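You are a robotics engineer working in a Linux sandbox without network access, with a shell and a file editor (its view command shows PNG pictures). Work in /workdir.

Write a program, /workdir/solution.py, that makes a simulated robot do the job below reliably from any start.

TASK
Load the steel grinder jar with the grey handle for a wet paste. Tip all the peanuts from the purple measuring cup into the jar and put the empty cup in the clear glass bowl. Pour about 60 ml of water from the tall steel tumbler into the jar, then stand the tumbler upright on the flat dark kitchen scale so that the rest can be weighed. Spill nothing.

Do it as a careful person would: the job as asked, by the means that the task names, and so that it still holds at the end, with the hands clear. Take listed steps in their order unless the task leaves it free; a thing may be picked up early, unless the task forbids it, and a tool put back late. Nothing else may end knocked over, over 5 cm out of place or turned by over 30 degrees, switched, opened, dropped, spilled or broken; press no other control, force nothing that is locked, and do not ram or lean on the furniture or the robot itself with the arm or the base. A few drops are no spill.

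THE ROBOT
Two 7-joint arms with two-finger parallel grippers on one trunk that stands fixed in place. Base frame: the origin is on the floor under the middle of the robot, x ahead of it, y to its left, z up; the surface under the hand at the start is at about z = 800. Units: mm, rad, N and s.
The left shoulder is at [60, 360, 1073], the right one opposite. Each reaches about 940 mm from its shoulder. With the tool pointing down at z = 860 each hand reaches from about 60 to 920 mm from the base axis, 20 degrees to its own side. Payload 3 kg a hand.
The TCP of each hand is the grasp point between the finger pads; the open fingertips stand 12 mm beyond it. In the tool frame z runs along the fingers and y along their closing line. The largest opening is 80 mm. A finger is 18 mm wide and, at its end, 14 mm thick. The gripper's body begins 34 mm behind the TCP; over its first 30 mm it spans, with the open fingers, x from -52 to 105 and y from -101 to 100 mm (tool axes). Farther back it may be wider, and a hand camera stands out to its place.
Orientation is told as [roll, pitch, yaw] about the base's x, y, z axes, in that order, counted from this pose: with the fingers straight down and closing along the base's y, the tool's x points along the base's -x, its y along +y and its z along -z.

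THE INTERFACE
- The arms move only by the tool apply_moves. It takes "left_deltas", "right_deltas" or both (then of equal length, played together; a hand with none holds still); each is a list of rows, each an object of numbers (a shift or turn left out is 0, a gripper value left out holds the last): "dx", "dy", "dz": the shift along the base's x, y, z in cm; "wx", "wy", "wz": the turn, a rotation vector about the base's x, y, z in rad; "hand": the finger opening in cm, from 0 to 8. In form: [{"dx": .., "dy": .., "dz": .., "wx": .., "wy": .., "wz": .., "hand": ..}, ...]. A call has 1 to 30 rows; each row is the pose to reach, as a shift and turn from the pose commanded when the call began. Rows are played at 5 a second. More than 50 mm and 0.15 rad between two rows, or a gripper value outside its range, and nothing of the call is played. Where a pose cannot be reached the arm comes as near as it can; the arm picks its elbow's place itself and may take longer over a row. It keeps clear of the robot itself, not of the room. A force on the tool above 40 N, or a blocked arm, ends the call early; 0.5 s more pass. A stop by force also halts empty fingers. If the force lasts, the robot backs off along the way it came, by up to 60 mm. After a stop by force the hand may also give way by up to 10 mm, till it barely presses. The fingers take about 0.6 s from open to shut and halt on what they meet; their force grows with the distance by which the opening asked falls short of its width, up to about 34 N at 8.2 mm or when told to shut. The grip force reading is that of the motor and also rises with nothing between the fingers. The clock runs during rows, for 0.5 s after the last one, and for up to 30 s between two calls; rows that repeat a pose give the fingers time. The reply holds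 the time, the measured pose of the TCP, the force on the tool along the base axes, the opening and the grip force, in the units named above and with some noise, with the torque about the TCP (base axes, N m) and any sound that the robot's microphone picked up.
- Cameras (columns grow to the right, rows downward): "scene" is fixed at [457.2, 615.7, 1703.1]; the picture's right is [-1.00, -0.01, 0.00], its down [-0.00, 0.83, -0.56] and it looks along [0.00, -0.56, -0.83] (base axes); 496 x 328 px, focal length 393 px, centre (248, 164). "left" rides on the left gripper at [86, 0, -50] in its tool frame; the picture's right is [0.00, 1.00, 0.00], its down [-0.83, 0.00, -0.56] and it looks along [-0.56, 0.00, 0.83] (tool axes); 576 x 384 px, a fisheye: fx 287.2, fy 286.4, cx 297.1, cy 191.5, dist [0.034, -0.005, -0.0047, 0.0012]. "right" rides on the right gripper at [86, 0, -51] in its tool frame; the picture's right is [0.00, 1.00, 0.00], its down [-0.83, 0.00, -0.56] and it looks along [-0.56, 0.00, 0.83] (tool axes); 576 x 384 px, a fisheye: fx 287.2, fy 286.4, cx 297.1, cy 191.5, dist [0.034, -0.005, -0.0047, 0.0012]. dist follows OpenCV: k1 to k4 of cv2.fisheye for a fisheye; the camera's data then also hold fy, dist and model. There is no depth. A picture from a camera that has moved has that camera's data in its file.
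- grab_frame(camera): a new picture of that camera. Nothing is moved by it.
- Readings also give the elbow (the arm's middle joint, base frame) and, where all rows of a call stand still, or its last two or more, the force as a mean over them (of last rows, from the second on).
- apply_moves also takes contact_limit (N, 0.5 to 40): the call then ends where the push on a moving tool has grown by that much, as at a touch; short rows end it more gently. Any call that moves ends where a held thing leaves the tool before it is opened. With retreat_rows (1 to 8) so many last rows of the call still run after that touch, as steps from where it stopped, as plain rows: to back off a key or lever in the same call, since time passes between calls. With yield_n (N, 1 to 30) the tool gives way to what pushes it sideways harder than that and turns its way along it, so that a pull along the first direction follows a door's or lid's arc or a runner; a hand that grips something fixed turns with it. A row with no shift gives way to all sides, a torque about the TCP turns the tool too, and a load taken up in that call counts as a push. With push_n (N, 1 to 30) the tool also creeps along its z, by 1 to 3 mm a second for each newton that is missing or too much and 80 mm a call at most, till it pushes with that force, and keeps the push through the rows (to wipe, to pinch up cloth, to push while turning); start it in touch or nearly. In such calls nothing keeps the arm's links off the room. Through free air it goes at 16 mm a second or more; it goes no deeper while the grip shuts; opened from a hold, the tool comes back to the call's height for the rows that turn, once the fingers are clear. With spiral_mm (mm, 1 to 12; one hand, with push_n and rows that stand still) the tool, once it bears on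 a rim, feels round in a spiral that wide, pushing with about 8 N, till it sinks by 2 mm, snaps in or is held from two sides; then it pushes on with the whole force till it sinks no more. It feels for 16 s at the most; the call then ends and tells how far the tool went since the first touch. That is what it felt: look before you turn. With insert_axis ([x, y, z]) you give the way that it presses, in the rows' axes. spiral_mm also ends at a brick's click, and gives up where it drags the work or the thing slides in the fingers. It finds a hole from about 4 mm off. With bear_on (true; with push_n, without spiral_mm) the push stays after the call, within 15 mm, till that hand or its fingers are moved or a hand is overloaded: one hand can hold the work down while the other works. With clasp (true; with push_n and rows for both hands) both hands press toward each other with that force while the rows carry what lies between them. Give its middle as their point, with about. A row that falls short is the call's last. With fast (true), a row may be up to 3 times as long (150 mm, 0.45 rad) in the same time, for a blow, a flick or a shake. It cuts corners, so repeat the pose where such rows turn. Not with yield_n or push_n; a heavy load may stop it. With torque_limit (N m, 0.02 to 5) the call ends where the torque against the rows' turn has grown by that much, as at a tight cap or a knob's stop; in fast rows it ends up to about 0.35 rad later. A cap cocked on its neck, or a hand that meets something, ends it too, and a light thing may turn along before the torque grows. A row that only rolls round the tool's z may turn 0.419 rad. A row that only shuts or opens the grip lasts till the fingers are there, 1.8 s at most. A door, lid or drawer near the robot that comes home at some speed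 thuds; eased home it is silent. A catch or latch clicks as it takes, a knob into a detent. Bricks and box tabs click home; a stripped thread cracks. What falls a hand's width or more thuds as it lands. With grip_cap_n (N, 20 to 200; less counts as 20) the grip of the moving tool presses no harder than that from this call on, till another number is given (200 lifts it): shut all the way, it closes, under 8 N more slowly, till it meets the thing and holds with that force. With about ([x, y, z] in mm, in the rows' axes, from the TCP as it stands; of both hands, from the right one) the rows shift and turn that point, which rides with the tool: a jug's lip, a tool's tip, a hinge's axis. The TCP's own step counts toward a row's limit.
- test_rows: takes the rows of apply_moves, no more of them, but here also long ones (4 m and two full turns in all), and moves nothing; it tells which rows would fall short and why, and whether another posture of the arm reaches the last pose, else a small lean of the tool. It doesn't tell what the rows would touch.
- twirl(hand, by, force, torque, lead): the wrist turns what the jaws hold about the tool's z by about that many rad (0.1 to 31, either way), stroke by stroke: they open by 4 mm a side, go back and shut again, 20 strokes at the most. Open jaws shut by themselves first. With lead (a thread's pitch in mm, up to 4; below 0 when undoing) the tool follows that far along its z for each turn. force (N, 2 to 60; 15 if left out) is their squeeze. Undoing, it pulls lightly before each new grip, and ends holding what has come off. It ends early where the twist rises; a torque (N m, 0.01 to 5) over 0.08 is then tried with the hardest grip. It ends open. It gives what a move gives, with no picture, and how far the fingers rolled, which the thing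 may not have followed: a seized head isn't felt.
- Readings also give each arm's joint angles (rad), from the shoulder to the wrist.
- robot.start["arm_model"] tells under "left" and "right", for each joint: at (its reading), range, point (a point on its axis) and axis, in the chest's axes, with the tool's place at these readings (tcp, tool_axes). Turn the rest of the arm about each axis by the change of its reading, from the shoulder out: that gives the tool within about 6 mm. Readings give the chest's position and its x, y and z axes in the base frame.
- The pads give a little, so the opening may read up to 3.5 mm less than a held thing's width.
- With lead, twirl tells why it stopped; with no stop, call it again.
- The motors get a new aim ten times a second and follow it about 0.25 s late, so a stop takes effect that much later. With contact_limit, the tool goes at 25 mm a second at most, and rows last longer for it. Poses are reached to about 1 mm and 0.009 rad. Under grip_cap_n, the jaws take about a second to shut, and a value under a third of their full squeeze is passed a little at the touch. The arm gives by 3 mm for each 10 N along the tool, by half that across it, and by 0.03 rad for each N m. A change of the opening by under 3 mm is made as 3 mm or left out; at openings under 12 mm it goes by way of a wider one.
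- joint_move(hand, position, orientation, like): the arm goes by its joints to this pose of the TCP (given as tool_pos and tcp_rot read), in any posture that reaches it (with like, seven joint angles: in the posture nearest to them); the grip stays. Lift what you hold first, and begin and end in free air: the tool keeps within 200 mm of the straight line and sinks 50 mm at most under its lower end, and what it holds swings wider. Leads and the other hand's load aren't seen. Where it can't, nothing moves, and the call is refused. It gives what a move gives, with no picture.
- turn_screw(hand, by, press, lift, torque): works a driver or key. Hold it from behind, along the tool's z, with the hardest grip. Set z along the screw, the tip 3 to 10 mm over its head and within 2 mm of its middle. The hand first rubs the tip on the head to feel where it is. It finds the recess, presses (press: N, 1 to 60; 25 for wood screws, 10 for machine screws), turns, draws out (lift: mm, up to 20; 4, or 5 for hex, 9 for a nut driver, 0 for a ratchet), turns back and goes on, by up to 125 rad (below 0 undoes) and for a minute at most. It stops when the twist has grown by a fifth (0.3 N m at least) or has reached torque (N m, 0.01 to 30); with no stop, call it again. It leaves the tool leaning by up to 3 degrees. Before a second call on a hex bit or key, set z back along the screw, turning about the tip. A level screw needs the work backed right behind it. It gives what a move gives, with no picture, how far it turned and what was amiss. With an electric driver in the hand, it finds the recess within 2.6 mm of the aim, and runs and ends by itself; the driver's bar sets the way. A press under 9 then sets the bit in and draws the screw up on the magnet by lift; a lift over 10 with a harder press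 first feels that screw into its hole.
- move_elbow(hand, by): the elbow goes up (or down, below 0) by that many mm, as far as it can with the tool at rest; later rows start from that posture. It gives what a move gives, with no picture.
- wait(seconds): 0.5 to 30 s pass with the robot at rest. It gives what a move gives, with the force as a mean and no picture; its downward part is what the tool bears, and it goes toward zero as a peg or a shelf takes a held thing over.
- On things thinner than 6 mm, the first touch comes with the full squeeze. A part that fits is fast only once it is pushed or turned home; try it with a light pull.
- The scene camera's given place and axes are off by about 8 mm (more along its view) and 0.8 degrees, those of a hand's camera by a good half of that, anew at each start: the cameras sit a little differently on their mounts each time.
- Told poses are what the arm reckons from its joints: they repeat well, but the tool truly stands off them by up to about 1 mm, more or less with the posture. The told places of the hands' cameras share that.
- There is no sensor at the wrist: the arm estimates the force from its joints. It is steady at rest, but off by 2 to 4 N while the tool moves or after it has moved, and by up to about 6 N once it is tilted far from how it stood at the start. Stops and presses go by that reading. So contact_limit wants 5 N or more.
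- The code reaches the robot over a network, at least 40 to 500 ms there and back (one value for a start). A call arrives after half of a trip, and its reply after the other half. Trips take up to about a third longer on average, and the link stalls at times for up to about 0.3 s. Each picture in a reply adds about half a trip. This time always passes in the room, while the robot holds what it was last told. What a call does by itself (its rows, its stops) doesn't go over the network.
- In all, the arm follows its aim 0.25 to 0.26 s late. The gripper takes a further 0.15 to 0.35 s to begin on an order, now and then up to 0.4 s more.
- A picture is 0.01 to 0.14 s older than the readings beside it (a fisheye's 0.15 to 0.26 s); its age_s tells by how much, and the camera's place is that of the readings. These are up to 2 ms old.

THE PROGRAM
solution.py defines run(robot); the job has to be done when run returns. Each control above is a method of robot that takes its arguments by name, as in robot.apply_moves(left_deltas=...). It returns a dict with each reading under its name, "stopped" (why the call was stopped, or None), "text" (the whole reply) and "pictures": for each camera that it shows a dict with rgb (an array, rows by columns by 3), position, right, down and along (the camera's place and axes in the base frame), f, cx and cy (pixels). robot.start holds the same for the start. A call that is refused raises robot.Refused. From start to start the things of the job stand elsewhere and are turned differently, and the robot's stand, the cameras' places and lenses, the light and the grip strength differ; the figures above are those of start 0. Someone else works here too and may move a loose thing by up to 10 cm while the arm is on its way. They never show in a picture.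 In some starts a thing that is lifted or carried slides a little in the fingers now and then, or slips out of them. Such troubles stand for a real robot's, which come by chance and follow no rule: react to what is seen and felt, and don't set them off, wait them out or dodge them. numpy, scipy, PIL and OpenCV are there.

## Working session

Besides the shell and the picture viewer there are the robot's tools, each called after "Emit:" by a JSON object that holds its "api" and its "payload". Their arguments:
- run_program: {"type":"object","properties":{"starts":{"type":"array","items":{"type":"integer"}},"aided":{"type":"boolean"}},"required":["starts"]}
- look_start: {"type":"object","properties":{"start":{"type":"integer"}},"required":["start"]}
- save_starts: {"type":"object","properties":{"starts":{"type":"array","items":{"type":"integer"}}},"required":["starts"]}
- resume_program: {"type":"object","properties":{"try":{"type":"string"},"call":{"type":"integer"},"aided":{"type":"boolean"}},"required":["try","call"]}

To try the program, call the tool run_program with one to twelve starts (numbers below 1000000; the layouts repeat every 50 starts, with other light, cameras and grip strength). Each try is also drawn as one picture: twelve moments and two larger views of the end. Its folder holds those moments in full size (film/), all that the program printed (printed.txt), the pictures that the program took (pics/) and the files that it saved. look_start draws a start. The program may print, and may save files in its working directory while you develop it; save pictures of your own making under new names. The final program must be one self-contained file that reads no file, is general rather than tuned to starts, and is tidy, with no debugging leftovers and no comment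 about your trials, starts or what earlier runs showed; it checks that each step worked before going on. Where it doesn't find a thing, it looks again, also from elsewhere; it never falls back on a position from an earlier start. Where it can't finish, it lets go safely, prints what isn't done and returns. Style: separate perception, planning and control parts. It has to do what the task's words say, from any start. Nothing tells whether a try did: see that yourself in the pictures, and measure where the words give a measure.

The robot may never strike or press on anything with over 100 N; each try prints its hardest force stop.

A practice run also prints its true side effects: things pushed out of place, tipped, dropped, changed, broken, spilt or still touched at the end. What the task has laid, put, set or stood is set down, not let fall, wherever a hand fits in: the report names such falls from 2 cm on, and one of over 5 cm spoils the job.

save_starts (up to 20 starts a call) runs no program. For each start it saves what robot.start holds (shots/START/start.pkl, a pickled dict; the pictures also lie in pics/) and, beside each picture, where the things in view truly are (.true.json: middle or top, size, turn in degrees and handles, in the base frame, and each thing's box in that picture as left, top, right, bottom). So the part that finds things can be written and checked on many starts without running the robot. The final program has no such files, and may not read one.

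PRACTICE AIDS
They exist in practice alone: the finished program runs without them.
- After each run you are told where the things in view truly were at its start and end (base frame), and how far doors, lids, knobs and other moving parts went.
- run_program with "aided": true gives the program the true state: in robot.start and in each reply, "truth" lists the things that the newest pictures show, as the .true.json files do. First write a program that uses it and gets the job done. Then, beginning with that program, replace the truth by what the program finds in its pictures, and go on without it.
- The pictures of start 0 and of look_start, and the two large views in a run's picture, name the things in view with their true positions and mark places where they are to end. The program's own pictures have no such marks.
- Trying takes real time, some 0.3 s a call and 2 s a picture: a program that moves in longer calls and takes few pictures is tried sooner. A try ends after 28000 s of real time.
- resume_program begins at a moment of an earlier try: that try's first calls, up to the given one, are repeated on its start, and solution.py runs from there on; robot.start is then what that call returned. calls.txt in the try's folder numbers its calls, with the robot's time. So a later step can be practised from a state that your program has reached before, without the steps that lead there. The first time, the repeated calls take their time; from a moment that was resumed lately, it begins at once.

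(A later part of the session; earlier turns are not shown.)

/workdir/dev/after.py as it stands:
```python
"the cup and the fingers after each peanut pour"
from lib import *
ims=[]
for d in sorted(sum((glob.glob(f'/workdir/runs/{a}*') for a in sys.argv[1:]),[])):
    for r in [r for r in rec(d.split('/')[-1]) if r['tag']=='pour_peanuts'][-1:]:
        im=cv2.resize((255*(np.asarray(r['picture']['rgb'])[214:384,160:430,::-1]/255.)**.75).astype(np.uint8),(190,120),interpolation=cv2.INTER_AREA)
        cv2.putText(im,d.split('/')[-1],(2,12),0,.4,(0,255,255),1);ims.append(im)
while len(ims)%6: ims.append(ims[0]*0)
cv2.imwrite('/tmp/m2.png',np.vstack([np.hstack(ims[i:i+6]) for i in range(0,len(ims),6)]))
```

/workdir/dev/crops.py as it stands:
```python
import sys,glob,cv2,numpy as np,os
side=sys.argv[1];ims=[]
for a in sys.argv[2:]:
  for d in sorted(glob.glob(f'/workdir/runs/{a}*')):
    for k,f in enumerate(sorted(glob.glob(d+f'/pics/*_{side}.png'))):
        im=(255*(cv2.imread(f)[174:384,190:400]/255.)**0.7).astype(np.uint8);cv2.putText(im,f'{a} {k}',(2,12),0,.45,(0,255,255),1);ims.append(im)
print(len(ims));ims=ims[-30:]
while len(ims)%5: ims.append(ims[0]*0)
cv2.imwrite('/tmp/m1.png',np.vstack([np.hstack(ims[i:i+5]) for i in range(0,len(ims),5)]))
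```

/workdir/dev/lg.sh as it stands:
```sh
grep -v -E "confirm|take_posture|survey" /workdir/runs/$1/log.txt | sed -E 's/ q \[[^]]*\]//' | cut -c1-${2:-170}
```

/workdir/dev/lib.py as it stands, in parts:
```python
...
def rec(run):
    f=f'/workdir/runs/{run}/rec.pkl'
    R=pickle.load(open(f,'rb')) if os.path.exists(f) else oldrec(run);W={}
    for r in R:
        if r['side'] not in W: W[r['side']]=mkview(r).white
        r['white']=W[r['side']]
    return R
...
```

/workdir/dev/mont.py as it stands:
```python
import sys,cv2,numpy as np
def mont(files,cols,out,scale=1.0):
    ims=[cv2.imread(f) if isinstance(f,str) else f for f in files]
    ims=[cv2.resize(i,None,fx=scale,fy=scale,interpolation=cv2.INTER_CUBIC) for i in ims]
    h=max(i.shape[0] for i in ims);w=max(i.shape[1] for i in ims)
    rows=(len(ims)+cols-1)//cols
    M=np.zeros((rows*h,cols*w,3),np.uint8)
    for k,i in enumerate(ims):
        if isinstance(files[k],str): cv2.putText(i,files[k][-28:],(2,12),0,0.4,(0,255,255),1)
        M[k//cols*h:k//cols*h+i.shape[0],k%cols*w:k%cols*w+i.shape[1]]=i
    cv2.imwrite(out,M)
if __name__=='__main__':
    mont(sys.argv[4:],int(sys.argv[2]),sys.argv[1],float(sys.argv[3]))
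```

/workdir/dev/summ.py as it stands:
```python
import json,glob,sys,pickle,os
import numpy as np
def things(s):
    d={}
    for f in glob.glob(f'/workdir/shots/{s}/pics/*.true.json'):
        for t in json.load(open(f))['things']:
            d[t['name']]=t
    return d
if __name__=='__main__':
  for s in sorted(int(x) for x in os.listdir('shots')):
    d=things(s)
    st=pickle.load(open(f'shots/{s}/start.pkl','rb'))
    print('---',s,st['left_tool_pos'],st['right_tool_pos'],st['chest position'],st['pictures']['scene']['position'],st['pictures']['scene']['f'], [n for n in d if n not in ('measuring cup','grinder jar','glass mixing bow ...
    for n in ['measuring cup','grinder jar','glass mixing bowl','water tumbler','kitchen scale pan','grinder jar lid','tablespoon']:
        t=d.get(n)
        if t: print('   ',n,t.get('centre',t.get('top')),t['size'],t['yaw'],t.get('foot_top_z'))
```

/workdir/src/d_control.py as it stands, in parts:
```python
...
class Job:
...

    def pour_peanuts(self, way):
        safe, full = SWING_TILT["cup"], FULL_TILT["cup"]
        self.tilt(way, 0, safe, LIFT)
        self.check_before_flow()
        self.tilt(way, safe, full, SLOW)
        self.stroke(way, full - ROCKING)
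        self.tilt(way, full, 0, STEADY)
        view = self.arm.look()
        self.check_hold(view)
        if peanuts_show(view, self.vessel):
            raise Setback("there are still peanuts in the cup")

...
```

Emit:
{"api": "run_program", "payload": {"starts": [201,202,210,217,218,252,51,62], "aided": true}}

```text
start 201: the program ran to its end; ended at 383 s after 134 calls; force stops 0; side effects: none; picture: runs/036_start201/film.png
truly, at the start (base frame, mm): measuring cup middle [384.0, 9.0, 817.0], turned -100.0 degrees; grinder jar middle [716.0, 128.0, 856.0], turned -48.0 degrees; glass mixing bowl middle [378.0, -222.0, 844.0], turned 4.0 degrees; water tumbler middle [545.0, 99.0, 848.0], turned 101.0 degrees; kitchen scale pan top [428.0, 350.0, 818.0], turned -90.0 degrees; lid latch middle [667.0, 182.0, 904.0], slid to 0.0 (shut 0.0, open 9.0); kitchen scale middle [410.0, 350.0, 809.0], turned -90.0 degrees; grinder jar lid middle [645.0, 385.0, 823.0], turned -90.0 degrees; kitchen scale tare button middle [324.0, 295.0, 819.0], slid to -0.0 (shut 0.0, open 2.0)
truly, at the end (base frame, mm): measuring cup middle [391.0, -213.0, 825.0], turned 64.0 degrees; grinder jar middle [716.0, 128.0, 856.0], turned -47.0 degrees; glass mixing bowl middle [378.0, -222.0, 844.0], turned 4.0 degrees; water tumbler middle [545.0, 99.0, 848.0], turned 101.0 degrees; kitchen scale pan top [428.0, 350.0, 818.0], turned -90.0 degrees
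truly, parts that move: lid latch slides from 0 (shut) to 9 (open) mm: 0 at the start, 0 to 0 on the way, 0 at the end; kitchen scale tare button slides from 0 (shut) to 2 (open) mm: -0 at the start, -0 to -0 on the way, -0 at the end; jar spindle turns from 0 (shut) to 360 (open) degrees: -0 at the start, -0 to -0 on the way, 0 at the end; pulse button slides from 0 (shut) to 4 (open) mm: -0 at the start, -0 to -0 on the way, -0 at the end; speed dial turns from 0 (shut) to 135 (open) degrees: 0 at the start, 0 to 0 on the way, 0 at the end
Trying anew: there are still peanuts in the cup.
Stopping: cup only.
Not done: pouring the water into the jar; standing the tumbler on the scale.

start 202: the program ran to its end; ended at 254 s after 94 calls; force stops 0; side effects: none; picture: runs/036_start202/film.png
truly, at the start (base frame, mm): measuring cup middle [452.0, -201.0, 817.0], turned -1.0 degrees; grinder jar middle [701.0, 63.0, 856.0], turned -138.0 degrees; glass mixing bowl middle [341.0, -430.0, 844.0], turned 87.0 degrees; water tumbler middle [293.0, 85.0, 848.0], turned -82.0 degrees; kitchen scale pan top [428.0, 250.0, 818.0], turned -90.0 degrees; coconut slice middle [679.0, -189.0, 811.0], turned -102.0 degrees; tablespoon middle [671.0, -245.0, 809.0], turned -101.0 degrees; coconut slice middle [674.0, -178.0, 806.0], turned -101.0 degrees; coconut slice middle [690.0, -190.0, 808.0], turned -101.0 degrees
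truly, at the end (base frame, mm): measuring cup middle [355.0, -434.0, 824.0], turned 8.0 degrees; grinder jar middle [701.0, 63.0, 856.0], turned -138.0 degrees; glass mixing bowl middle [341.0, -430.0, 844.0], turned 87.0 degrees; water tumbler middle [293.0, 85.0, 848.0], turned -82.0 degrees; kitchen scale pan top [428.0, 250.0, 818.0], turned -90.0 degrees
truly, parts that move: jar spindle turns from 0 (shut) to 360 (open) degrees: -0 at the start, -0.1 to -0 on the way, -0.1 at the end; lid latch slides from 0 (shut) to 9 (open) mm: 0 at the start, 0 to 0 on the way, 0 at the end; kitchen scale tare button slides from 0 (shut) to 2 (open) mm: -0 at the start, -0 to -0 on the way, -0 at the end; pulse button slides from 0 (shut) to 4 (open) mm: -0 at the start, -0 to -0 on the way, -0 at the end; drive coupler turns from 0 (shut) to 360 (open) degrees: -0 at the start, -0 to -0 on the way, -0 at the end; speed dial turns from 0 (shut) to 135 (open) degrees: 0 at the start, 0 to 0 on the way, 0 at the end
Stopping: cup only.
Not done: pouring the water into the jar; standing the tumbler on the scale.

start 210: the program ran to its end; ended at 471 s after 155 calls; force stops 0; side effects: none; picture: runs/036_start210/film.png
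truly, at the start (base frame, mm): measuring cup middle [368.0, 62.0, 817.0], turned 73.0 degrees; grinder jar middle [627.0, 135.0, 856.0], turned 92.0 degrees; glass mixing bowl middle [391.0, -226.0, 844.0], turned 73.0 degrees; water tumbler middle [480.0, 40.0, 848.0], turned -136.0 degrees; kitchen scale pan top [378.0, 300.0, 818.0], turned -90.0 degrees; lid latch middle [629.0, 62.0, 904.0], slid to 0.0 (shut 0.0, open 9.0); pulse button middle [740.0, 431.0, 874.0], slid to -0.0 (shut 0.0, open 4.0); grinder jar lid middle [595.0, 335.0, 823.0], turned -90.0 degrees; drive coupler middle [840.0, 470.0, 954.0], turned to -0.0 degrees (shut 0.0, open 360.0); speed dial middle [735.0, 485.0, 868.0], turned to 0.0 degrees (shut 0.0, open 135.0); steel bowl middle [565.0, 500.0, 828.0], turned -90.0 degrees; coconut slice middle [629.0, -139.0, 811.0], turned -102.0 degrees; coconut slice middle [624.0, -128.0, 806.0], turned -101.0 degrees; coconut slice middle [640.0, -139.0, 808.0], turned -101.0 degrees; tablespoon middle [621.0, -195.0, 809.0], turned -101.0 degrees; jar spindle middle [626.0, 158.0, 831.0], turned to -0.0 degrees (shut 0.0, open 360.0)
truly, at the end (base frame, mm): measuring cup middle [377.0, -244.0, 828.0], turned -169.0 degrees; grinder jar middle [627.0, 135.0, 856.0], turned 92.0 degrees; glass mixing bowl middle [391.0, -226.0, 844.0], turned 73.0 degrees; water tumbler middle [480.0, 40.0, 848.0], turned -136.0 degrees; kitchen scale pan top [378.0, 300.0, 818.0], turned -90.0 degrees
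truly, parts that move: lid latch slides from 0 (shut) to 9 (open) mm: 0 at the start, 0 to 0 on the way, 0 at the end; pulse button slides from 0 (shut) to 4 (open) mm: -0 at the start, -0 to -0 on the way, -0 at the end; drive coupler turns from 0 (shut) to 360 (open) degrees: -0 at the start, -0 to -0 on the way, -0 at the end; speed dial turns from 0 (shut) to 135 (open) degrees: 0 at the start, 0 to 0 on the way, 0 at the end; jar spindle turns from 0 (shut) to 360 (open) degrees: -0 at the start, -0 to -0 on the way, -0 at the end; kitchen scale tare button slides from 0 (shut) to 2 (open) mm: -0 at the start, -0 to -0 on the way, -0 at the end
Trying anew: there are still peanuts in the cup.
Trying anew: there are still peanuts in the cup.
Trying anew: there are still peanuts in the cup.
Stopping: cup only.
Not done: pouring the water into the jar; standing the tumbler on the scale.

start 217: the program ran to its end; ended at 234 s after 90 calls; force stops 0; side effects: none; picture: runs/036_start217/film.png
truly, at the start (base frame, mm): measuring cup middle [447.0, 2.0, 817.0], turned -131.0 degrees; grinder jar middle [633.0, 11.0, 856.0], turned 177.0 degrees; glass mixing bowl middle [341.0, -402.0, 844.0], turned -32.0 degrees; water tumbler middle [430.0, 136.0, 848.0], turned 49.0 degrees; kitchen scale pan top [378.0, 300.0, 818.0], turned -90.0 degrees; pulse button middle [740.0, 431.0, 874.0], slid to -0.0 (shut 0.0, open 4.0); drive coupler middle [840.0, 470.0, 954.0], turned to -0.0 degrees (shut 0.0, open 360.0); lid latch middle [706.0, 7.0, 904.0], slid to 0.0 (shut 0.0, open 9.0); grinder jar lid middle [595.0, 335.0, 823.0], turned -90.0 degrees; tablespoon middle [621.0, -195.0, 809.0], turned -101.0 degrees; coconut slice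 middle [629.0, -139.0, 811.0], turned -102.0 degrees; coconut slice middle [624.0, -128.0, 806.0], turned -101.0 degrees; coconut slice middle [640.0, -139.0, 808.0], turned -101.0 degrees; speed dial middle [735.0, 485.0, 868.0], turned to 0.0 degrees (shut 0.0, open 135.0); jar spindle middle [610.0, 12.0, 831.0], turned to -0.0 degrees (shut 0.0, open 360.0)
truly, at the end (base frame, mm): measuring cup middle [340.0, -387.0, 824.0], turned 115.0 degrees; grinder jar middle [633.0, 11.0, 856.0], turned 177.0 degrees; glass mixing bowl middle [341.0, -402.0, 844.0], turned -32.0 degrees; water tumbler middle [430.0, 136.0, 848.0], turned 49.0 degrees; kitchen scale pan top [378.0, 300.0, 818.0], turned -90.0 degrees
truly, parts that move: pulse button slides from 0 (shut) to 4 (open) mm: -0 at the start, -0 to -0 on the way, -0 at the end; drive coupler turns from 0 (shut) to 360 (open) degrees: -0 at the start, -0 to -0 on the way, -0 at the end; lid latch slides from 0 (shut) to 9 (open) mm: 0 at the start, 0 to 0 on the way, 0 at the end; speed dial turns from 0 (shut) to 135 (open) degrees: 0 at the start, 0 to 0 on the way, 0 at the end; jar spindle turns from 0 (shut) to 360 (open) degrees: -0 at the start, -0 to -0 on the way, 0 at the end; kitchen scale tare button slides from 0 (shut) to 2 (open) mm: -0 at the start, -0 to -0 on the way, -0 at the end
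Stopping: cup only.
Not done: pouring the water into the jar; standing the tumbler on the scale.

start 218: the program ran to its end; ended at 236 s after 92 calls; force stops 0; side effects: none; picture: runs/036_start218/film.png
truly, at the start (base frame, mm): measuring cup middle [465.0, -22.0, 817.0], turned -55.0 degrees; grinder jar middle [735.0, 134.0, 856.0], turned 6.0 degrees; glass mixing bowl middle [352.0, -335.0, 844.0], turned -91.0 degrees; water tumbler middle [599.0, -17.0, 848.0], turned -86.0 degrees; kitchen scale pan top [428.0, 300.0, 818.0], turned -90.0 degrees; lid latch middle [663.0, 127.0, 904.0], slid to 0.0 (shut 0.0, open 9.0); kitchen scale middle [410.0, 300.0, 809.0], turned -90.0 degrees; kitchen scale tare button middle [324.0, 245.0, 819.0], slid to -0.0 (shut 0.0, open 2.0); grinder jar lid middle [645.0, 335.0, 823.0], turned -90.0 degrees; jar spindle middle [758.0, 137.0, 831.0], turned to -0.0 degrees (shut 0.0, open 360.0)
truly, at the end (base frame, mm): measuring cup middle [375.0, -333.0, 828.0], turned 47.0 degrees; grinder jar middle [735.0, 134.0, 856.0], turned 6.0 degrees; glass mixing bowl middle [352.0, -335.0, 844.0], turned -90.0 degrees; water tumbler middle [599.0, -17.0, 848.0], turned -86.0 degrees; kitchen scale pan top [428.0, 300.0, 818.0], turned -90.0 degrees
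truly, parts that move: lid latch slides from 0 (shut) to 9 (open) mm: 0 at the start, 0 to 0 on the way, 0 at the end; kitchen scale tare button slides from 0 (shut) to 2 (open) mm: -0 at the start, -0 to -0 on the way, -0 at the end; jar spindle turns from 0 (shut) to 360 (open) degrees: -0 at the start, -0 to -0 on the way, -0 at the end; pulse button slides from 0 (shut) to 4 (open) mm: -0 at the start, -0 to -0 on the way, -0 at the end; speed dial turns from 0 (shut) to 135 (open) degrees: 0 at the start, 0 to 0 on the way, 0 at the end
Stopping: cup only.
Not done: pouring the water into the jar; standing the tumbler on the scale.

start 252: the program ran to its end; ended at 570 s after 200 calls; force stops 0; side effects: none; picture: runs/036_start252/film.png
truly, at the start (base frame, mm): measuring cup middle [452.0, -201.0, 817.0], turned -1.0 degrees; grinder jar middle [701.0, 63.0, 856.0], turned -138.0 degrees; glass mixing bowl middle [341.0, -430.0, 844.0], turned 87.0 degrees; water tumbler middle [293.0, 85.0, 848.0], turned -82.0 degrees; kitchen scale pan top [428.0, 250.0, 818.0], turned -90.0 degrees; lid latch middle [755.0, 112.0, 904.0], slid to 0.0 (shut 0.0, open 9.0); tablespoon middle [671.0, -245.0, 809.0], turned -101.0 degrees; coconut slice middle [679.0, -189.0, 811.0], turned -102.0 degrees; coconut slice middle [690.0, -190.0, 808.0], turned -101.0 degrees; coconut slice middle [674.0, -178.0, 806.0], turned -101.0 degrees; grinder jar lid middle [645.0, 285.0, 823.0], turned -90.0 degrees; jar spindle middle [684.0, 48.0, 831.0], turned to -0.0 degrees (shut 0.0, open 360.0); pulse button middle [790.0, 381.0, 874.0], slid to -0.0 (shut 0.0, open 4.0); kitchen scale middle [410.0, 250.0, 809.0], turned -90.0 degrees
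truly, at the end (base frame, mm): measuring cup middle [358.0, -433.0, 825.0], turned 22.0 degrees; grinder jar middle [701.0, 63.0, 856.0], turned -138.0 degrees; glass mixing bowl middle [341.0, -430.0, 844.0], turned 87.0 degrees; water tumbler middle [293.0, 85.0, 848.0], turned -82.0 degrees; kitchen scale pan top [428.0, 250.0, 818.0], turned -90.0 degrees
truly, parts that move: lid latch slides from 0 (shut) to 9 (open) mm: 0 at the start, 0 to 0 on the way, 0 at the end; jar spindle turns from 0 (shut) to 360 (open) degrees: -0 at the start, -0 to -0 on the way, -0 at the end; pulse button slides from 0 (shut) to 4 (open) mm: -0 at the start, -0 to -0 on the way, -0 at the end; kitchen scale tare button slides from 0 (shut) to 2 (open) mm: -0 at the start, -0 to -0 on the way, -0 at the end; drive coupler turns from 0 (shut) to 360 (open) degrees: -0 at the start, -0 to -0 on the way, -0 at the end; speed dial turns from 0 (shut) to 135 (open) degrees: 0 at the start, 0 to 0 on the way, 0 at the end
Trying anew: there are still peanuts in the cup.
Trying anew: there are still peanuts in the cup.
Trying anew: there are still peanuts in the cup.
Trying anew: the cup has slid.
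Trying anew: the cup has slid.
Stopping: cup only.
Not done: pouring the water into the jar; standing the tumbler on the scale.

start 51: the program ran to its end; ended at 251 s after 95 calls; force stops 0; side effects: none; picture: runs/036_start51/film.png
truly, at the start (base frame, mm): measuring cup middle [384.0, 9.0, 817.0], turned -100.0 degrees; grinder jar middle [716.0, 128.0, 856.0], turned -48.0 degrees; glass mixing bowl middle [378.0, -222.0, 844.0], turned 4.0 degrees; water tumbler middle [545.0, 99.0, 848.0], turned 101.0 degrees; kitchen scale pan top [428.0, 350.0, 818.0], turned -90.0 degrees; lid latch middle [667.0, 182.0, 904.0], slid to 0.0 (shut 0.0, open 9.0)
truly, at the end (base frame, mm): measuring cup middle [390.0, -210.0, 825.0], turned 16.0 degrees; grinder jar middle [716.0, 128.0, 856.0], turned -48.0 degrees; glass mixing bowl middle [378.0, -222.0, 844.0], turned 4.0 degrees; water tumbler middle [545.0, 99.0, 848.0], turned 101.0 degrees; kitchen scale pan top [428.0, 350.0, 818.0], turned -90.0 degrees
truly, parts that move: lid latch slides from 0 (shut) to 9 (open) mm: 0 at the start, 0 to 0 on the way, 0 at the end; jar spindle turns from 0 (shut) to 360 (open) degrees: -0 at the start, -0 to -0 on the way, 0 at the end; pulse button slides from 0 (shut) to 4 (open) mm: -0 at the start, -0 to -0 on the way, -0 at the end; kitchen scale tare button slides from 0 (shut) to 2 (open) mm: -0 at the start, -0 to -0 on the way, -0 at the end; drive coupler turns from 0 (shut) to 360 (open) degrees: -0 at the start, -0 to -0 on the way, -0 at the end; speed dial turns from 0 (shut) to 135 (open) degrees: 0 at the start, 0 to 0 on the way, 0 at the end
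Stopping: cup only.
Not done: pouring the water into the jar; standing the tumbler on the scale.

start 62: the program ran to its end; ended at 325 s after 118 calls; force stops 0; side effects: none; picture: runs/036_start62/film.png
truly, at the start (base frame, mm): measuring cup middle [627.0, -83.0, 817.0], turned 73.0 degrees; grinder jar middle [820.0, 155.0, 856.0], turned 15.0 degrees; glass mixing bowl middle [491.0, -401.0, 844.0], turned 95.0 degrees; water tumbler middle [525.0, 56.0, 848.0], turned 119.0 degrees; kitchen scale pan top [528.0, 300.0, 818.0], turned -90.0 degrees; lid latch middle [749.0, 136.0, 904.0], slid to 0.0 (shut 0.0, open 9.0); kitchen scale tare button middle [424.0, 245.0, 819.0], slid to -0.0 (shut 0.0, open 2.0); kitchen scale middle [510.0, 300.0, 809.0], turned -90.0 degrees
truly, at the end (base frame, mm): measuring cup middle [489.0, -385.0, 824.0], turned 125.0 degrees; grinder jar middle [820.0, 155.0, 856.0], turned 15.0 degrees; glass mixing bowl middle [491.0, -401.0, 844.0], turned 95.0 degrees; water tumbler middle [525.0, 56.0, 848.0], turned 119.0 degrees; kitchen scale pan top [528.0, 300.0, 818.0], turned -90.0 degrees
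truly, parts that move: lid latch slides from 0 (shut) to 9 (open) mm: 0 at the start, 0 to 0 on the way, 0 at the end; kitchen scale tare button slides from 0 (shut) to 2 (open) mm: -0 at the start, -0 to -0 on the way, -0 at the end; jar spindle turns from 0 (shut) to 360 (open) degrees: -0 at the start, -0.1 to -0 on the way, -0.1 at the end; pulse button slides from 0 (shut) to 4 (open) mm: -0 at the start, -0 to -0 on the way, -0 at the end; speed dial turns from 0 (shut) to 135 (open) degrees: 0 at the start, 0 to 0 on the way, 0 at the end
Stopping: cup only.
Not done: pouring the water into the jar; standing the tumbler on the scale.
```

```bash
cd /workdir; cp dev/solution_clean_v2.py solution.py; cd dev; python3 sp.py 036 | cut -c1-120; python3 after.py 025 026 027 028 030 036
```

```text
036_start201 [' 255. 20. -100. 5.', ' 255. 0. -100. 0.'] [] [(1, 348, -51), (1, 342, -24), (0, 748, 1)]
036_start202 [' 255. 0. -100. 5.'] [] [(2, 486, -199), (1, 650, 82), (0, 989, 42)]
036_start210 ['120. 0. 0. 0.', '105. 0. 0. 6.79', '105. 0. 0. 6.79', '105. 0. 0. 11.79'] [] [(0, 627, 129), (0, 560, 100
036_start217 ['105. 0. 100. 0.'] [] [(2, 277, -369), (1, 392, -43), (1, 566, -1)]
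036_start218 [' 120. 20. -100. 10.36'] [] [(0, 1030, 407), (0, 1046, 306), (2, 529, -457)]
036_start252 [' 255. 0. -100. 5.', ' 165. -40. -100. 32.5', ' 165. -40. -100. 32.5', ' 165. -40. -100. 32.5', ' 255. 0. 
036_start51 [' 255. 20. -100. 5.'] [] [(0, 552, 4), (1, 551, 6), (0, 796, 18)]
036_start62 ['105. 0. 100. 2.86'] [] [(0, 1039, 405), (0, 870, 98), (0, 946, 181)]
```

View /tmp/m2.png

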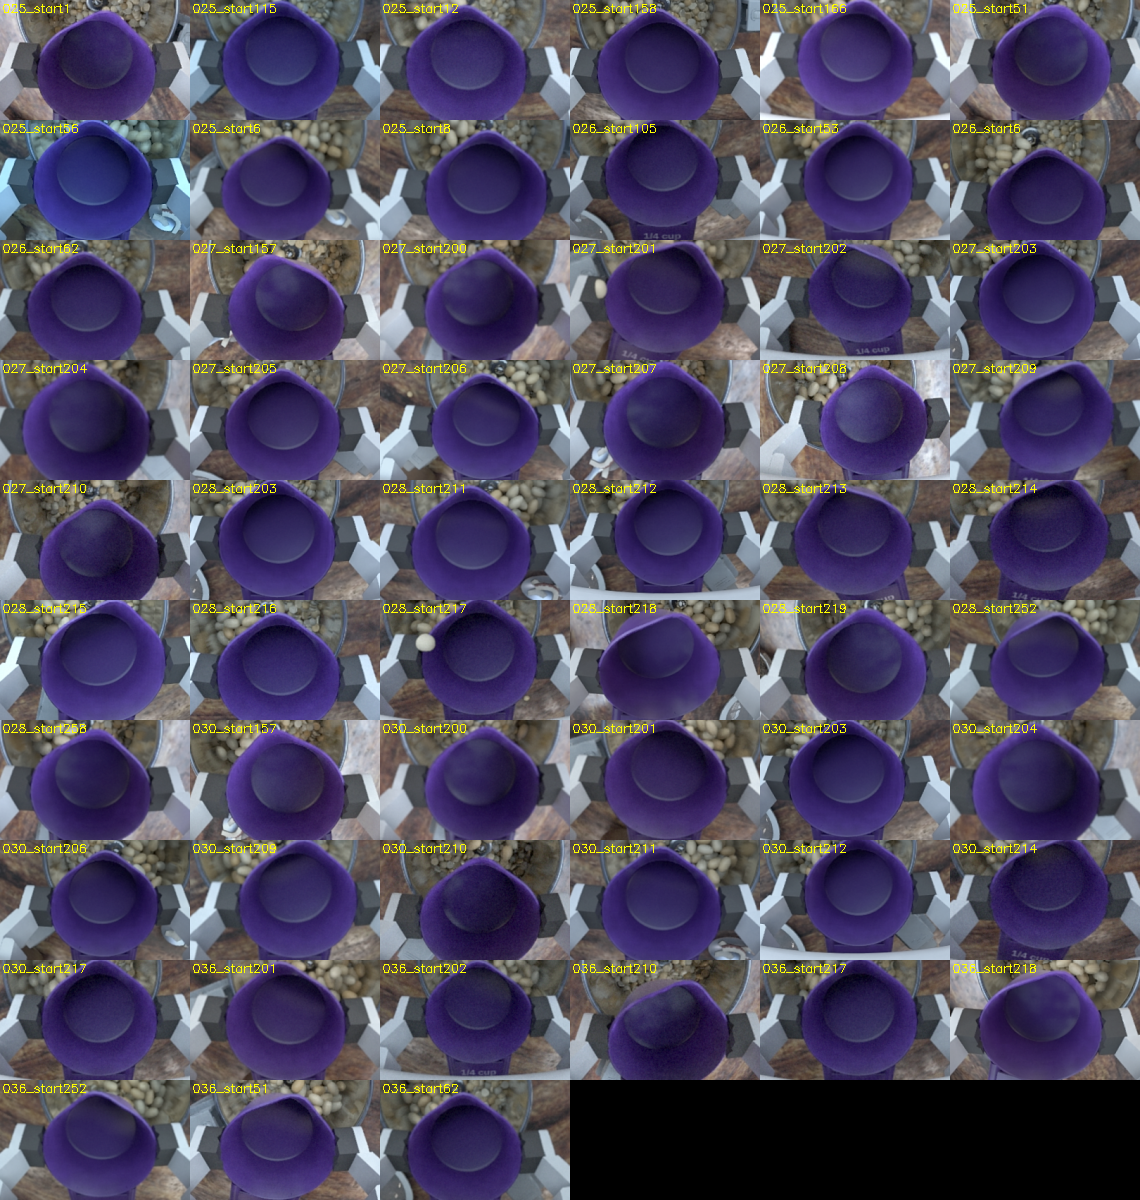

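```bash
cd /workdir/dev; for s in 210 252 201; do echo == $s; grep -E "held_pose|stroke|peanuts_show" ../runs/036_start$s/log.txt | sed -E 's/held_pose .*\)\) rel/rel/; s/stroke<pour_peanuts/stroke/' | cut -c1-150 | head -16; done; python3 - <<'EOF'
from lib import *
ims=[]
for s in (210,252,201):
    for r in [r for r in rec(f'036_start{s}') if r['tag']=='pour_peanuts']:
        im=(255*(np.asarray(r['picture']['rgb'])[200:384,190:400,::-1]/255.)**.75).astype(np.uint8).copy()
        cv2.putText(im,str(s),(2,12),0,.45,(0,255,255),1);ims.append(im)
while len(ims)%5: ims.append(ims[0]*0)
cv2.imwrite('/tmp/m2.png',np.vstack([np.hstack(ims[i:i+5]) for i in range(0,len(ims),5)]))
EOF
```

```text
== 210
 262.3 rel <-0.7 -1.4 -1.0 yaw -6.1 tilt -0.2>
 267.9 rel <2.5 0.3 0.8 yaw 1.8 tilt -3.7>
 280.6   stroke l [617.4, 172.7, 928.2] w 55.8 F [-1.3, -2.0, 6.4] q [-0.13  0.39  0.19  2.3   1.97  1.2  -2.65] 
 287.2 rel <2.9 3.6 2.3 yaw 1.9 tilt -7.9>
 287.2 peanuts_show [] True (963) 
 304.9 rel <0.3 -0.1 -0.4 yaw -0.2 tilt -0.4>
 310.4 rel <1.8 -0.3 -0.2 yaw -3.6 tilt -1.1>
 323.0   stroke l [622.3, 172.8, 944.6] w 55.8 F [-2.4, -2.5, 4.3] q [-0.26  0.45  0.28  2.21  1.78  1.32 -2.57] 
 329.7 rel <0.9 0.5 0.8 yaw -4.2 tilt -2.2>
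 329.7 peanuts_show [] True (199) 
 347.9 rel <0.1 0.2 -0.1 yaw -3.3 tilt -1.8>
 353.5 rel <0.7 0.2 -0.1 yaw -7.7 tilt -2.1>
 367.8   stroke l [621.6, 172.8, 944.4] w 55.4 F [-2.2, -2.9, 5.9] q [-0.27  0.48  0.28  2.19  1.74  1.36 -2.43] 
 374.5 rel <-0.6 0.4 0.7 yaw 1.3 tilt -0.2>
 374.5 peanuts_show [] True (45) 
 390.9 rel <-0.2 1.5 -0.5 yaw 0.9 tilt -1.5>
== 252
 148.1 rel <-1.1 0.1 1.4 yaw 1.6 tilt 0.8>
 157.7 rel <0.9 -0.2 1.5 yaw 1.5 tilt -2.7>
 170.3   stroke r [682.2, 32.5, 946.9] w 56.4 F [-2.5, -3.6, -4.8] q [-0.62  1.49  1.4   1.81  1.06  0.26 -2.61] 
 180.7 rel <0.9 0.8 2.7 yaw 3.6 tilt -3.2>
 180.7 peanuts_show [] True (382) 
 198.8 rel <0.4 -0.5 0.1 yaw -0.2 tilt -0.4>
 208.4 rel <0.2 -0.6 -0.9 yaw -0.6 tilt -1.5>
 220.9   stroke r [671.4, 48.9, 972.9] w 56.4 F [-2.7, -3.1, -4.4] q [ 1.67  1.3  -1.18  1.63 -0.89  0.83  1.71] 
 231.4 rel <1.0 0.0 0.1 yaw -0.1 tilt -1.3>
 231.4 peanuts_show [] True (73) 
 249.2 rel <0.8 0.3 0.3 yaw -0.1 tilt -0.6>
 258.7 rel <0.0 -0.4 -1.2 yaw -0.7 tilt -1.2>
 271.3   stroke r [671.4, 49.2, 972.5] w 56.4 F [-2.6, -2.9, -1.9] q [ 1.67  1.3  -1.18  1.62 -0.89  0.83  1.72] 
 281.8 rel <1.5 0.0 0.3 yaw -0.1 tilt -1.4>
 281.8 peanuts_show [] True (57) 
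 296.8 rel <1.0 -0.1 0.1 yaw 0.1 tilt -1.0>
== 201
 145.3 rel <-1.5 -1.2 0.0 yaw -0.0 tilt 1.2>
 154.8 rel <-1.0 -0.3 -0.8 yaw 6.0 tilt 3.2>
 168.9   stroke r [729.5, 94.0, 945.8] w 55.2 F [-1.4, -2.7, 1.7] q [-0.32  1.37  1.21  1.45  1.02  0.5  -2.32] 
 179.3 rel <3.0 1.3 1.2 yaw -1.6 tilt -5.7>
 179.3 peanuts_show [] True (787) 
 217.7 rel <-1.1 -0.8 -0.2 yaw 1.5 tilt 3.4>
 221.0 rel <-0.4 0.0 -0.4 yaw 1.2 tilt 2.1>
 294.8 rel <-2.2 -3.8 0.4 yaw 4.8 tilt -5.5>
 304.2 rel <2.2 -0.6 -0.2 yaw -2.9 tilt -3.3>
 316.7   stroke r [730.0, 96.6, 927.0] w 56.4 F [-1.1, -2.7, 1.7] q [-0.34  1.48  1.35  1.52  0.83  0.17 -2.2 ] 
 327.2 rel <1.1 -0.0 0.1 yaw -0.6 tilt -1.9>
 327.2 peanuts_show [] False (0) 
 338.2 rel <-0.6 -0.7 -1.4 yaw -0.3 tilt -2.0>
 342.2 rel <-0.2 -0.6 -1.1 yaw 3.0 tilt -1.8>
```

View /tmp/m2.png

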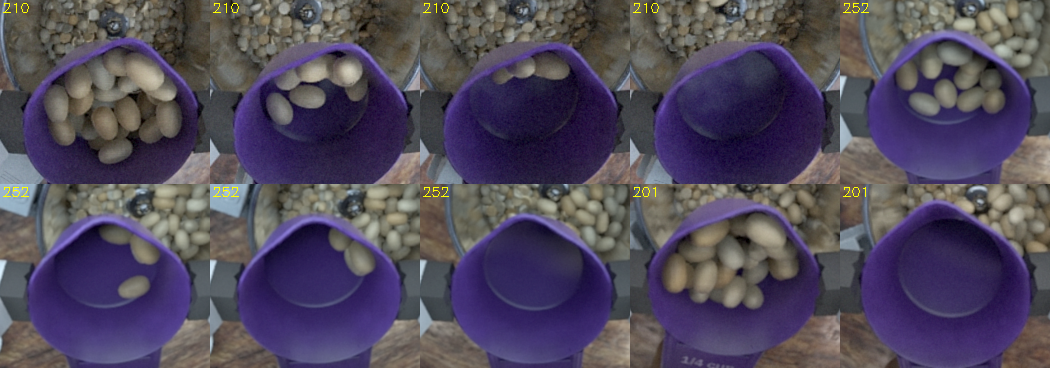

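```bash
cd /workdir; awk '$2>262 && $2<290' runs/036_start210/calls.txt; grep -E "^ *2(6[2-9]|7|8)" runs/036_start210/log.txt | cut -c1-170; grep best_pick runs/036_start210/log.txt | cut -c1-150; cat > solution.py <<'EOF'
def run(robot):
    def snap(c):
        r=robot.grab_frame(camera=c)
        print(c,r['left_tool_pos'],r['left_tcp_rot'],r['left_width'],r['left_gripper_force'],[(t['centre'],t['yaw'],t['tilt']) for t in r['truth'] if 'cup' in t['name']])
    snap('scene');snap('left')
    robot.apply_moves(left_deltas=[{'dz':0.5*i} for i in range(1,15)])
    for k in range(3):
        robot.wait(seconds=1.5);snap('left')
    raise RuntimeError('probe only')
EOF
```

```text
74 262.3 s wait
75 262.5 s grab_frame
76 266.6 s apply_moves
77 267.9 s wait
78 268.1 s grab_frame
79 274.4 s apply_moves
80 280.6 s apply_moves
81 285.9 s apply_moves
82 287.2 s wait
83 287.4 s grab_frame
84 289.3 s wait
  27.6 PIC 3 ['survey', 'survey'] ([368.0, 62.0, 817.0], 73.0, 0)
 262.3 PIC 12 ['take_stock'] ([659.0, 102.0, 957.0], -61.0, 0)
 262.3 held_pose ['cup'] <642.4 133.3 939.0 yaw 113.7 tilt -0.4> ((0.50, 0.85)) rel <-0.7 -1.4 -1.0 yaw -6.1 tilt -0.2>
 262.3 confirm ['jar'] (<626.9 158.3 800.0 yaw -87.0 tilt 0.0>, False) ((jar, confirm, 0.70, 0.64)) 
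 262.3 confirm ['tumbler'] (<482.3 40.1 800.0 yaw 0.0 tilt 0.0>, False) ((tumbler, confirm, 0.86, 1.00)) 
 262.3 confirm ['bowl'] (None, False) ((bowl, confirm, 0.00, 0.00)) 
 262.3 confirm ['scale'] (<359.0 303.0 800.0 yaw -0.0 tilt 0.0>, False) ((scale, confirm, 0.59, 0.43)) 
 266.6   tilt<pour_peanuts l [630.3, 148.8, 923.2] w 56.6 F [-0.1, -2.1, 1.3] q [ 0.4   0.32 -0.08  2.09  0.41  0.63 -0.96] 
 267.9 PIC 13 ['check_before_flow', 'pour_peanuts'] ([651.0, 120.0, 939.0], -53.0, 46)
 267.9 held_pose ['cup'] <643.4 128.5 900.3 yaw 121.1 tilt 46.1> ((0.50, 0.90)) rel <2.5 0.3 0.8 yaw 1.8 tilt -3.7>
 267.9 confirm ['jar'] (<627.6 157.4 800.0 yaw -87.0 tilt 0.0>, False) ((jar, confirm, 0.71, 0.52)) 
 274.4   tilt<pour_peanuts l [617.0, 172.2, 928.8] w 55.8 F [-1.5, -2.2, 3.7] q [-0.14  0.38  0.2   2.3   1.97  1.19 -2.65] 
 280.6   stroke<pour_peanuts l [617.4, 172.7, 928.2] w 55.8 F [-1.3, -2.0, 6.4] q [-0.13  0.39  0.19  2.3   1.97  1.2  -2.65] 
 285.9   tilt<pour_peanuts l [639.5, 133.5, 952.1] w 55.8 F [-0.5, -1.7, -0.8] q [ 0.63  0.73 -0.23  1.3  -0.15  1.67 -0.5 ] 
 287.2 PIC 14 ['pour_peanuts'] ([654.0, 103.0, 935.0], -63.0, 8)
 287.2 held_pose ['cup'] <636.7 134.4 920.3 yaw 122.1 tilt -7.7> ((0.49, 0.84)) rel <2.9 3.6 2.3 yaw 1.9 tilt -7.9>
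 287.2 peanuts_show [] True (963) 
  75.0 best_pick ['cup'] (Pick right 0.5 <359.3 28.8 800.0 yaw -107.2 tilt 0.0> Grip L-0 lean0 [ 0.91 -0.03 -0.    2.39 -0.    0.78 -3.06], True) () 
 186.3 best_pick ['cup'] (Pick left 0.3 <358.4 28.5 800.0 yaw 73.1 tilt 0.0> Grip L-0 lean36 [ 1.07  0.07 -0.05  2.24 -0.47  1.3  -0.61], False) () 
```

Emit:
{"api": "resume_program", "payload": {"try": "036_start210", "call": 79, "aided": true}}

```text
start 210: the program crashed; ended at 275 s after 1 calls; force stops 0; side effects: measuring cup is still touched; something was spilt; picture: runs/037_start210/film.png
truly, at the start (base frame, mm): measuring cup middle [368.0, 62.0, 817.0], turned 73.0 degrees; grinder jar middle [627.0, 135.0, 856.0], turned 92.0 degrees; glass mixing bowl middle [391.0, -226.0, 844.0], turned 73.0 degrees; water tumbler middle [480.0, 40.0, 848.0], turned -136.0 degrees; kitchen scale pan top [378.0, 300.0, 818.0], turned -90.0 degrees; lid latch middle [629.0, 62.0, 904.0], slid to 0.0 (shut 0.0, open 9.0); pulse button middle [740.0, 431.0, 874.0], slid to -0.0 (shut 0.0, open 4.0); grinder jar lid middle [595.0, 335.0, 823.0], turned -90.0 degrees; drive coupler middle [840.0, 470.0, 954.0], turned to -0.0 degrees (shut 0.0, open 360.0); speed dial middle [735.0, 485.0, 868.0], turned to 0.0 degrees (shut 0.0, open 135.0); steel bowl middle [565.0, 500.0, 828.0], turned -90.0 degrees; coconut slice middle [629.0, -139.0, 811.0], turned -102.0 degrees; coconut slice middle [624.0, -128.0, 806.0], turned -101.0 degrees; coconut slice middle [640.0, -139.0, 808.0], turned -101.0 degrees; tablespoon middle [621.0, -195.0, 809.0], turned -101.0 degrees; jar spindle middle [626.0, 158.0, 831.0], turned to -0.0 degrees (shut 0.0, open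 360.0)
truly, at the end (base frame, mm): measuring cup middle [613.0, 173.0, 967.0], turned 128.0 degrees; grinder jar middle [627.0, 135.0, 856.0], turned 92.0 degrees; glass mixing bowl middle [391.0, -226.0, 844.0], turned 73.0 degrees; water tumbler middle [480.0, 40.0, 848.0], turned -136.0 degrees; kitchen scale pan top [378.0, 300.0, 818.0], turned -90.0 degrees; jar spindle middle [626.0, 158.0, 831.0], turned to 0.0 degrees (shut 0.0, open 360.0); lid latch middle [629.0, 62.0, 904.0], slid to 0.0 (shut 0.0, open 9.0); grinder jar lid middle [595.0, 335.0, 823.0], turned -90.0 degrees; cumin bowl middle [875.0, 185.0, 811.0], turned -90.0 degrees; pulse button middle [740.0, 431.0, 874.0], slid to -0.0 (shut 0.0, open 4.0); kitchen scale middle [360.0, 300.0, 809.0], turned -90.0 degrees; chilli powder bowl middle [895.0, 90.0, 811.0], turned -90.0 degrees; coconut slice middle [624.0, -128.0, 806.0], turned -101.0 degrees; coconut slice middle [640.0, -139.0, 808.0], turned -101.0 degrees; coconut slice middle [629.0, -139.0, 811.0], turned -102.0 degrees; salt bowl middle [878.0, -5.0, 811.0], turned -90.0 degrees
truly, parts that move: lid latch slides from 0 (shut) to 9 (open) mm: 0 at the start, 0 to 0 on the way, 0 at the end; pulse button slides from 0 (shut) to 4 (open) mm: -0 at the start, -0 to -0 on the way, -0 at the end; drive coupler turns from 0 (shut) to 360 (open) degrees: -0 at the start, -0 to -0 on the way, -0 at the end; speed dial turns from 0 (shut) to 135 (open) degrees: 0 at the start, 0 to 0 on the way, 0 at the end; jar spindle turns from 0 (shut) to 360 (open) degrees: -0 at the start, -0 to -0 on the way, 0 at the end; kitchen scale tare button slides from 0 (shut) to 2 (open) mm: -0 at the start, -0 to -0 on the way, -0 at the end
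Traceback (most recent call last):
  File "solution.py", line 5, in run
    snap('scene');snap('left')
    ~~~~^^^^^^^^^
  File "solution.py", line 4, in snap
    print(c,r['left_tool_pos'],r['left_tcp_rot'],r['left_width'],r['left_gripper_force'],[(t['centre'],t['yaw'],t['tilt']) for t in r['truth'] if 'cup' in t['name']])
            ~^^^^^^^^^^^^^^^^^
KeyError: 'left_tool_pos'
```

```bash
cd /workdir; cp dev/solution_clean_v2.py solution.py; python3 dev/crops.py left 037
```

```text
0Traceback (most recent call last):
  File "/workdir/dev/crops.py", line 9, in <module>
    cv2.imwrite('/tmp/m1.png',np.vstack([np.hstack(ims[i:i+5]) for i in range(0,len(ims),5)]))
                              ~~~~~~~~~^^^^^^^^^^^^^^^^^^^^^^^^^^^^^^^^^^^^^^^^^^^^^^^^^^^^^^
    return _nx.concatenate(arrs, 0, dtype=dtype, casting=casting)
           ~~~~~~~~~~~~~~~^^^^^^^^^^^^^^^^^^^^^^^^^^^^^^^^^^^^^^^
ValueError: need at least one array to concatenate
```

View /tmp/m1.png

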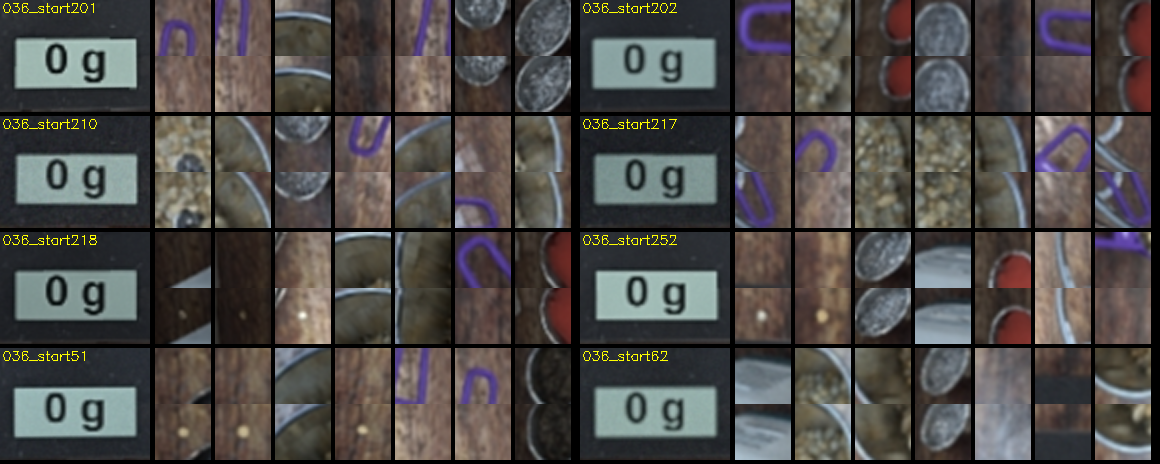

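```bash
cd /workdir; cat > solution.py <<'EOF'
def run(robot):
    def snap(c):
        r=robot.grab_frame(camera=c)
        print(c,[(t['centre'],t['yaw'],t['tilt']) for t in r['truth'] if 'measuring cup' in t['name']])
    snap('scene');snap('left')
    robot.apply_moves(left_deltas=[{'dz':0.5*i} for i in range(1,15)])
    for k in range(3):
        robot.wait(seconds=1.5);snap('left')
    raise RuntimeError('probe only')
EOF
```

```text
(no output)
```

Emit:
{"api": "resume_program", "payload": {"try": "036_start210", "call": 79, "aided": true}}

```text
start 210: the program crashed; ended at 286 s after 9 calls; force stops 0; side effects: measuring cup is still touched; picture: runs/038_start210/film.png
truly, at the start (base frame, mm): measuring cup middle [368.0, 62.0, 817.0], turned 73.0 degrees; grinder jar middle [627.0, 135.0, 856.0], turned 92.0 degrees; glass mixing bowl middle [391.0, -226.0, 844.0], turned 73.0 degrees; water tumbler middle [480.0, 40.0, 848.0], turned -136.0 degrees; kitchen scale pan top [378.0, 300.0, 818.0], turned -90.0 degrees; lid latch middle [629.0, 62.0, 904.0], slid to 0.0 (shut 0.0, open 9.0); pulse button middle [740.0, 431.0, 874.0], slid to -0.0 (shut 0.0, open 4.0); grinder jar lid middle [595.0, 335.0, 823.0], turned -90.0 degrees; drive coupler middle [840.0, 470.0, 954.0], turned to -0.0 degrees (shut 0.0, open 360.0); speed dial middle [735.0, 485.0, 868.0], turned to 0.0 degrees (shut 0.0, open 135.0); steel bowl middle [565.0, 500.0, 828.0], turned -90.0 degrees; coconut slice middle [629.0, -139.0, 811.0], turned -102.0 degrees; coconut slice middle [624.0, -128.0, 806.0], turned -101.0 degrees; coconut slice middle [640.0, -139.0, 808.0], turned -101.0 degrees; tablespoon middle [621.0, -195.0, 809.0], turned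 -101.0 degrees; jar spindle middle [626.0, 158.0, 831.0], turned to -0.0 degrees (shut 0.0, open 360.0)
truly, at the end (base frame, mm): measuring cup middle [618.0, 177.0, 1038.0], turned 109.0 degrees; grinder jar middle [627.0, 135.0, 856.0], turned 92.0 degrees; glass mixing bowl middle [391.0, -226.0, 844.0], turned 73.0 degrees; water tumbler middle [480.0, 40.0, 848.0], turned -136.0 degrees; kitchen scale pan top [378.0, 300.0, 818.0], turned -90.0 degrees; lid latch middle [629.0, 62.0, 904.0], slid to 0.0 (shut 0.0, open 9.0); jar spindle middle [626.0, 158.0, 831.0], turned to 0.0 degrees (shut 0.0, open 360.0); grinder jar lid middle [595.0, 335.0, 823.0], turned -90.0 degrees; cumin bowl middle [875.0, 185.0, 811.0], turned -90.0 degrees; kitchen scale middle [360.0, 300.0, 809.0], turned -90.0 degrees; chilli powder bowl middle [895.0, 90.0, 811.0], turned -90.0 degrees; coconut slice middle [624.0, -128.0, 806.0], turned -101.0 degrees; speed dial middle [735.0, 485.0, 868.0], turned to 0.0 degrees (shut 0.0, open 135.0); coconut slice middle [640.0, -139.0, 808.0], turned -101.0 degrees; coconut slice middle [629.0, -139.0, 811.0], turned -102.0 degrees; steel bowl middle [565.0, 500.0, 828.0], turned -90.0 degrees
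truly, parts that move: lid latch slides from 0 (shut) to 9 (open) mm: 0 at the start, 0 to 0 on the way, 0 at the end; pulse button slides from 0 (shut) to 4 (open) mm: -0 at the start, -0 to -0 on the way, -0 at the end; drive coupler turns from 0 (shut) to 360 (open) degrees: -0 at the start, -0 to -0 on the way, -0 at the end; speed dial turns from 0 (shut) to 135 (open) degrees: 0 at the start, 0 to 0 on the way, 0 at the end; jar spindle turns from 0 (shut) to 360 (open) degrees: -0 at the start, -0 to -0 on the way, 0 at the end
scene [([618.0, 177.0, 968.0], 109.0, 116)]
left [([618.0, 177.0, 968.0], 109.0, 116)]
left [([618.0, 177.0, 1038.0], 109.0, 116)]
left [([618.0, 177.0, 1038.0], 109.0, 116)]
left [([618.0, 177.0, 1038.0], 109.0, 116)]
Traceback (most recent call last):
  File "solution.py", line 9, in run
    raise RuntimeError('probe only')
RuntimeError: probe only
```

```bash
cd /workdir; cp dev/solution_clean_v2.py solution.py; python3 dev/crops.py left 038
```

```text
4
```

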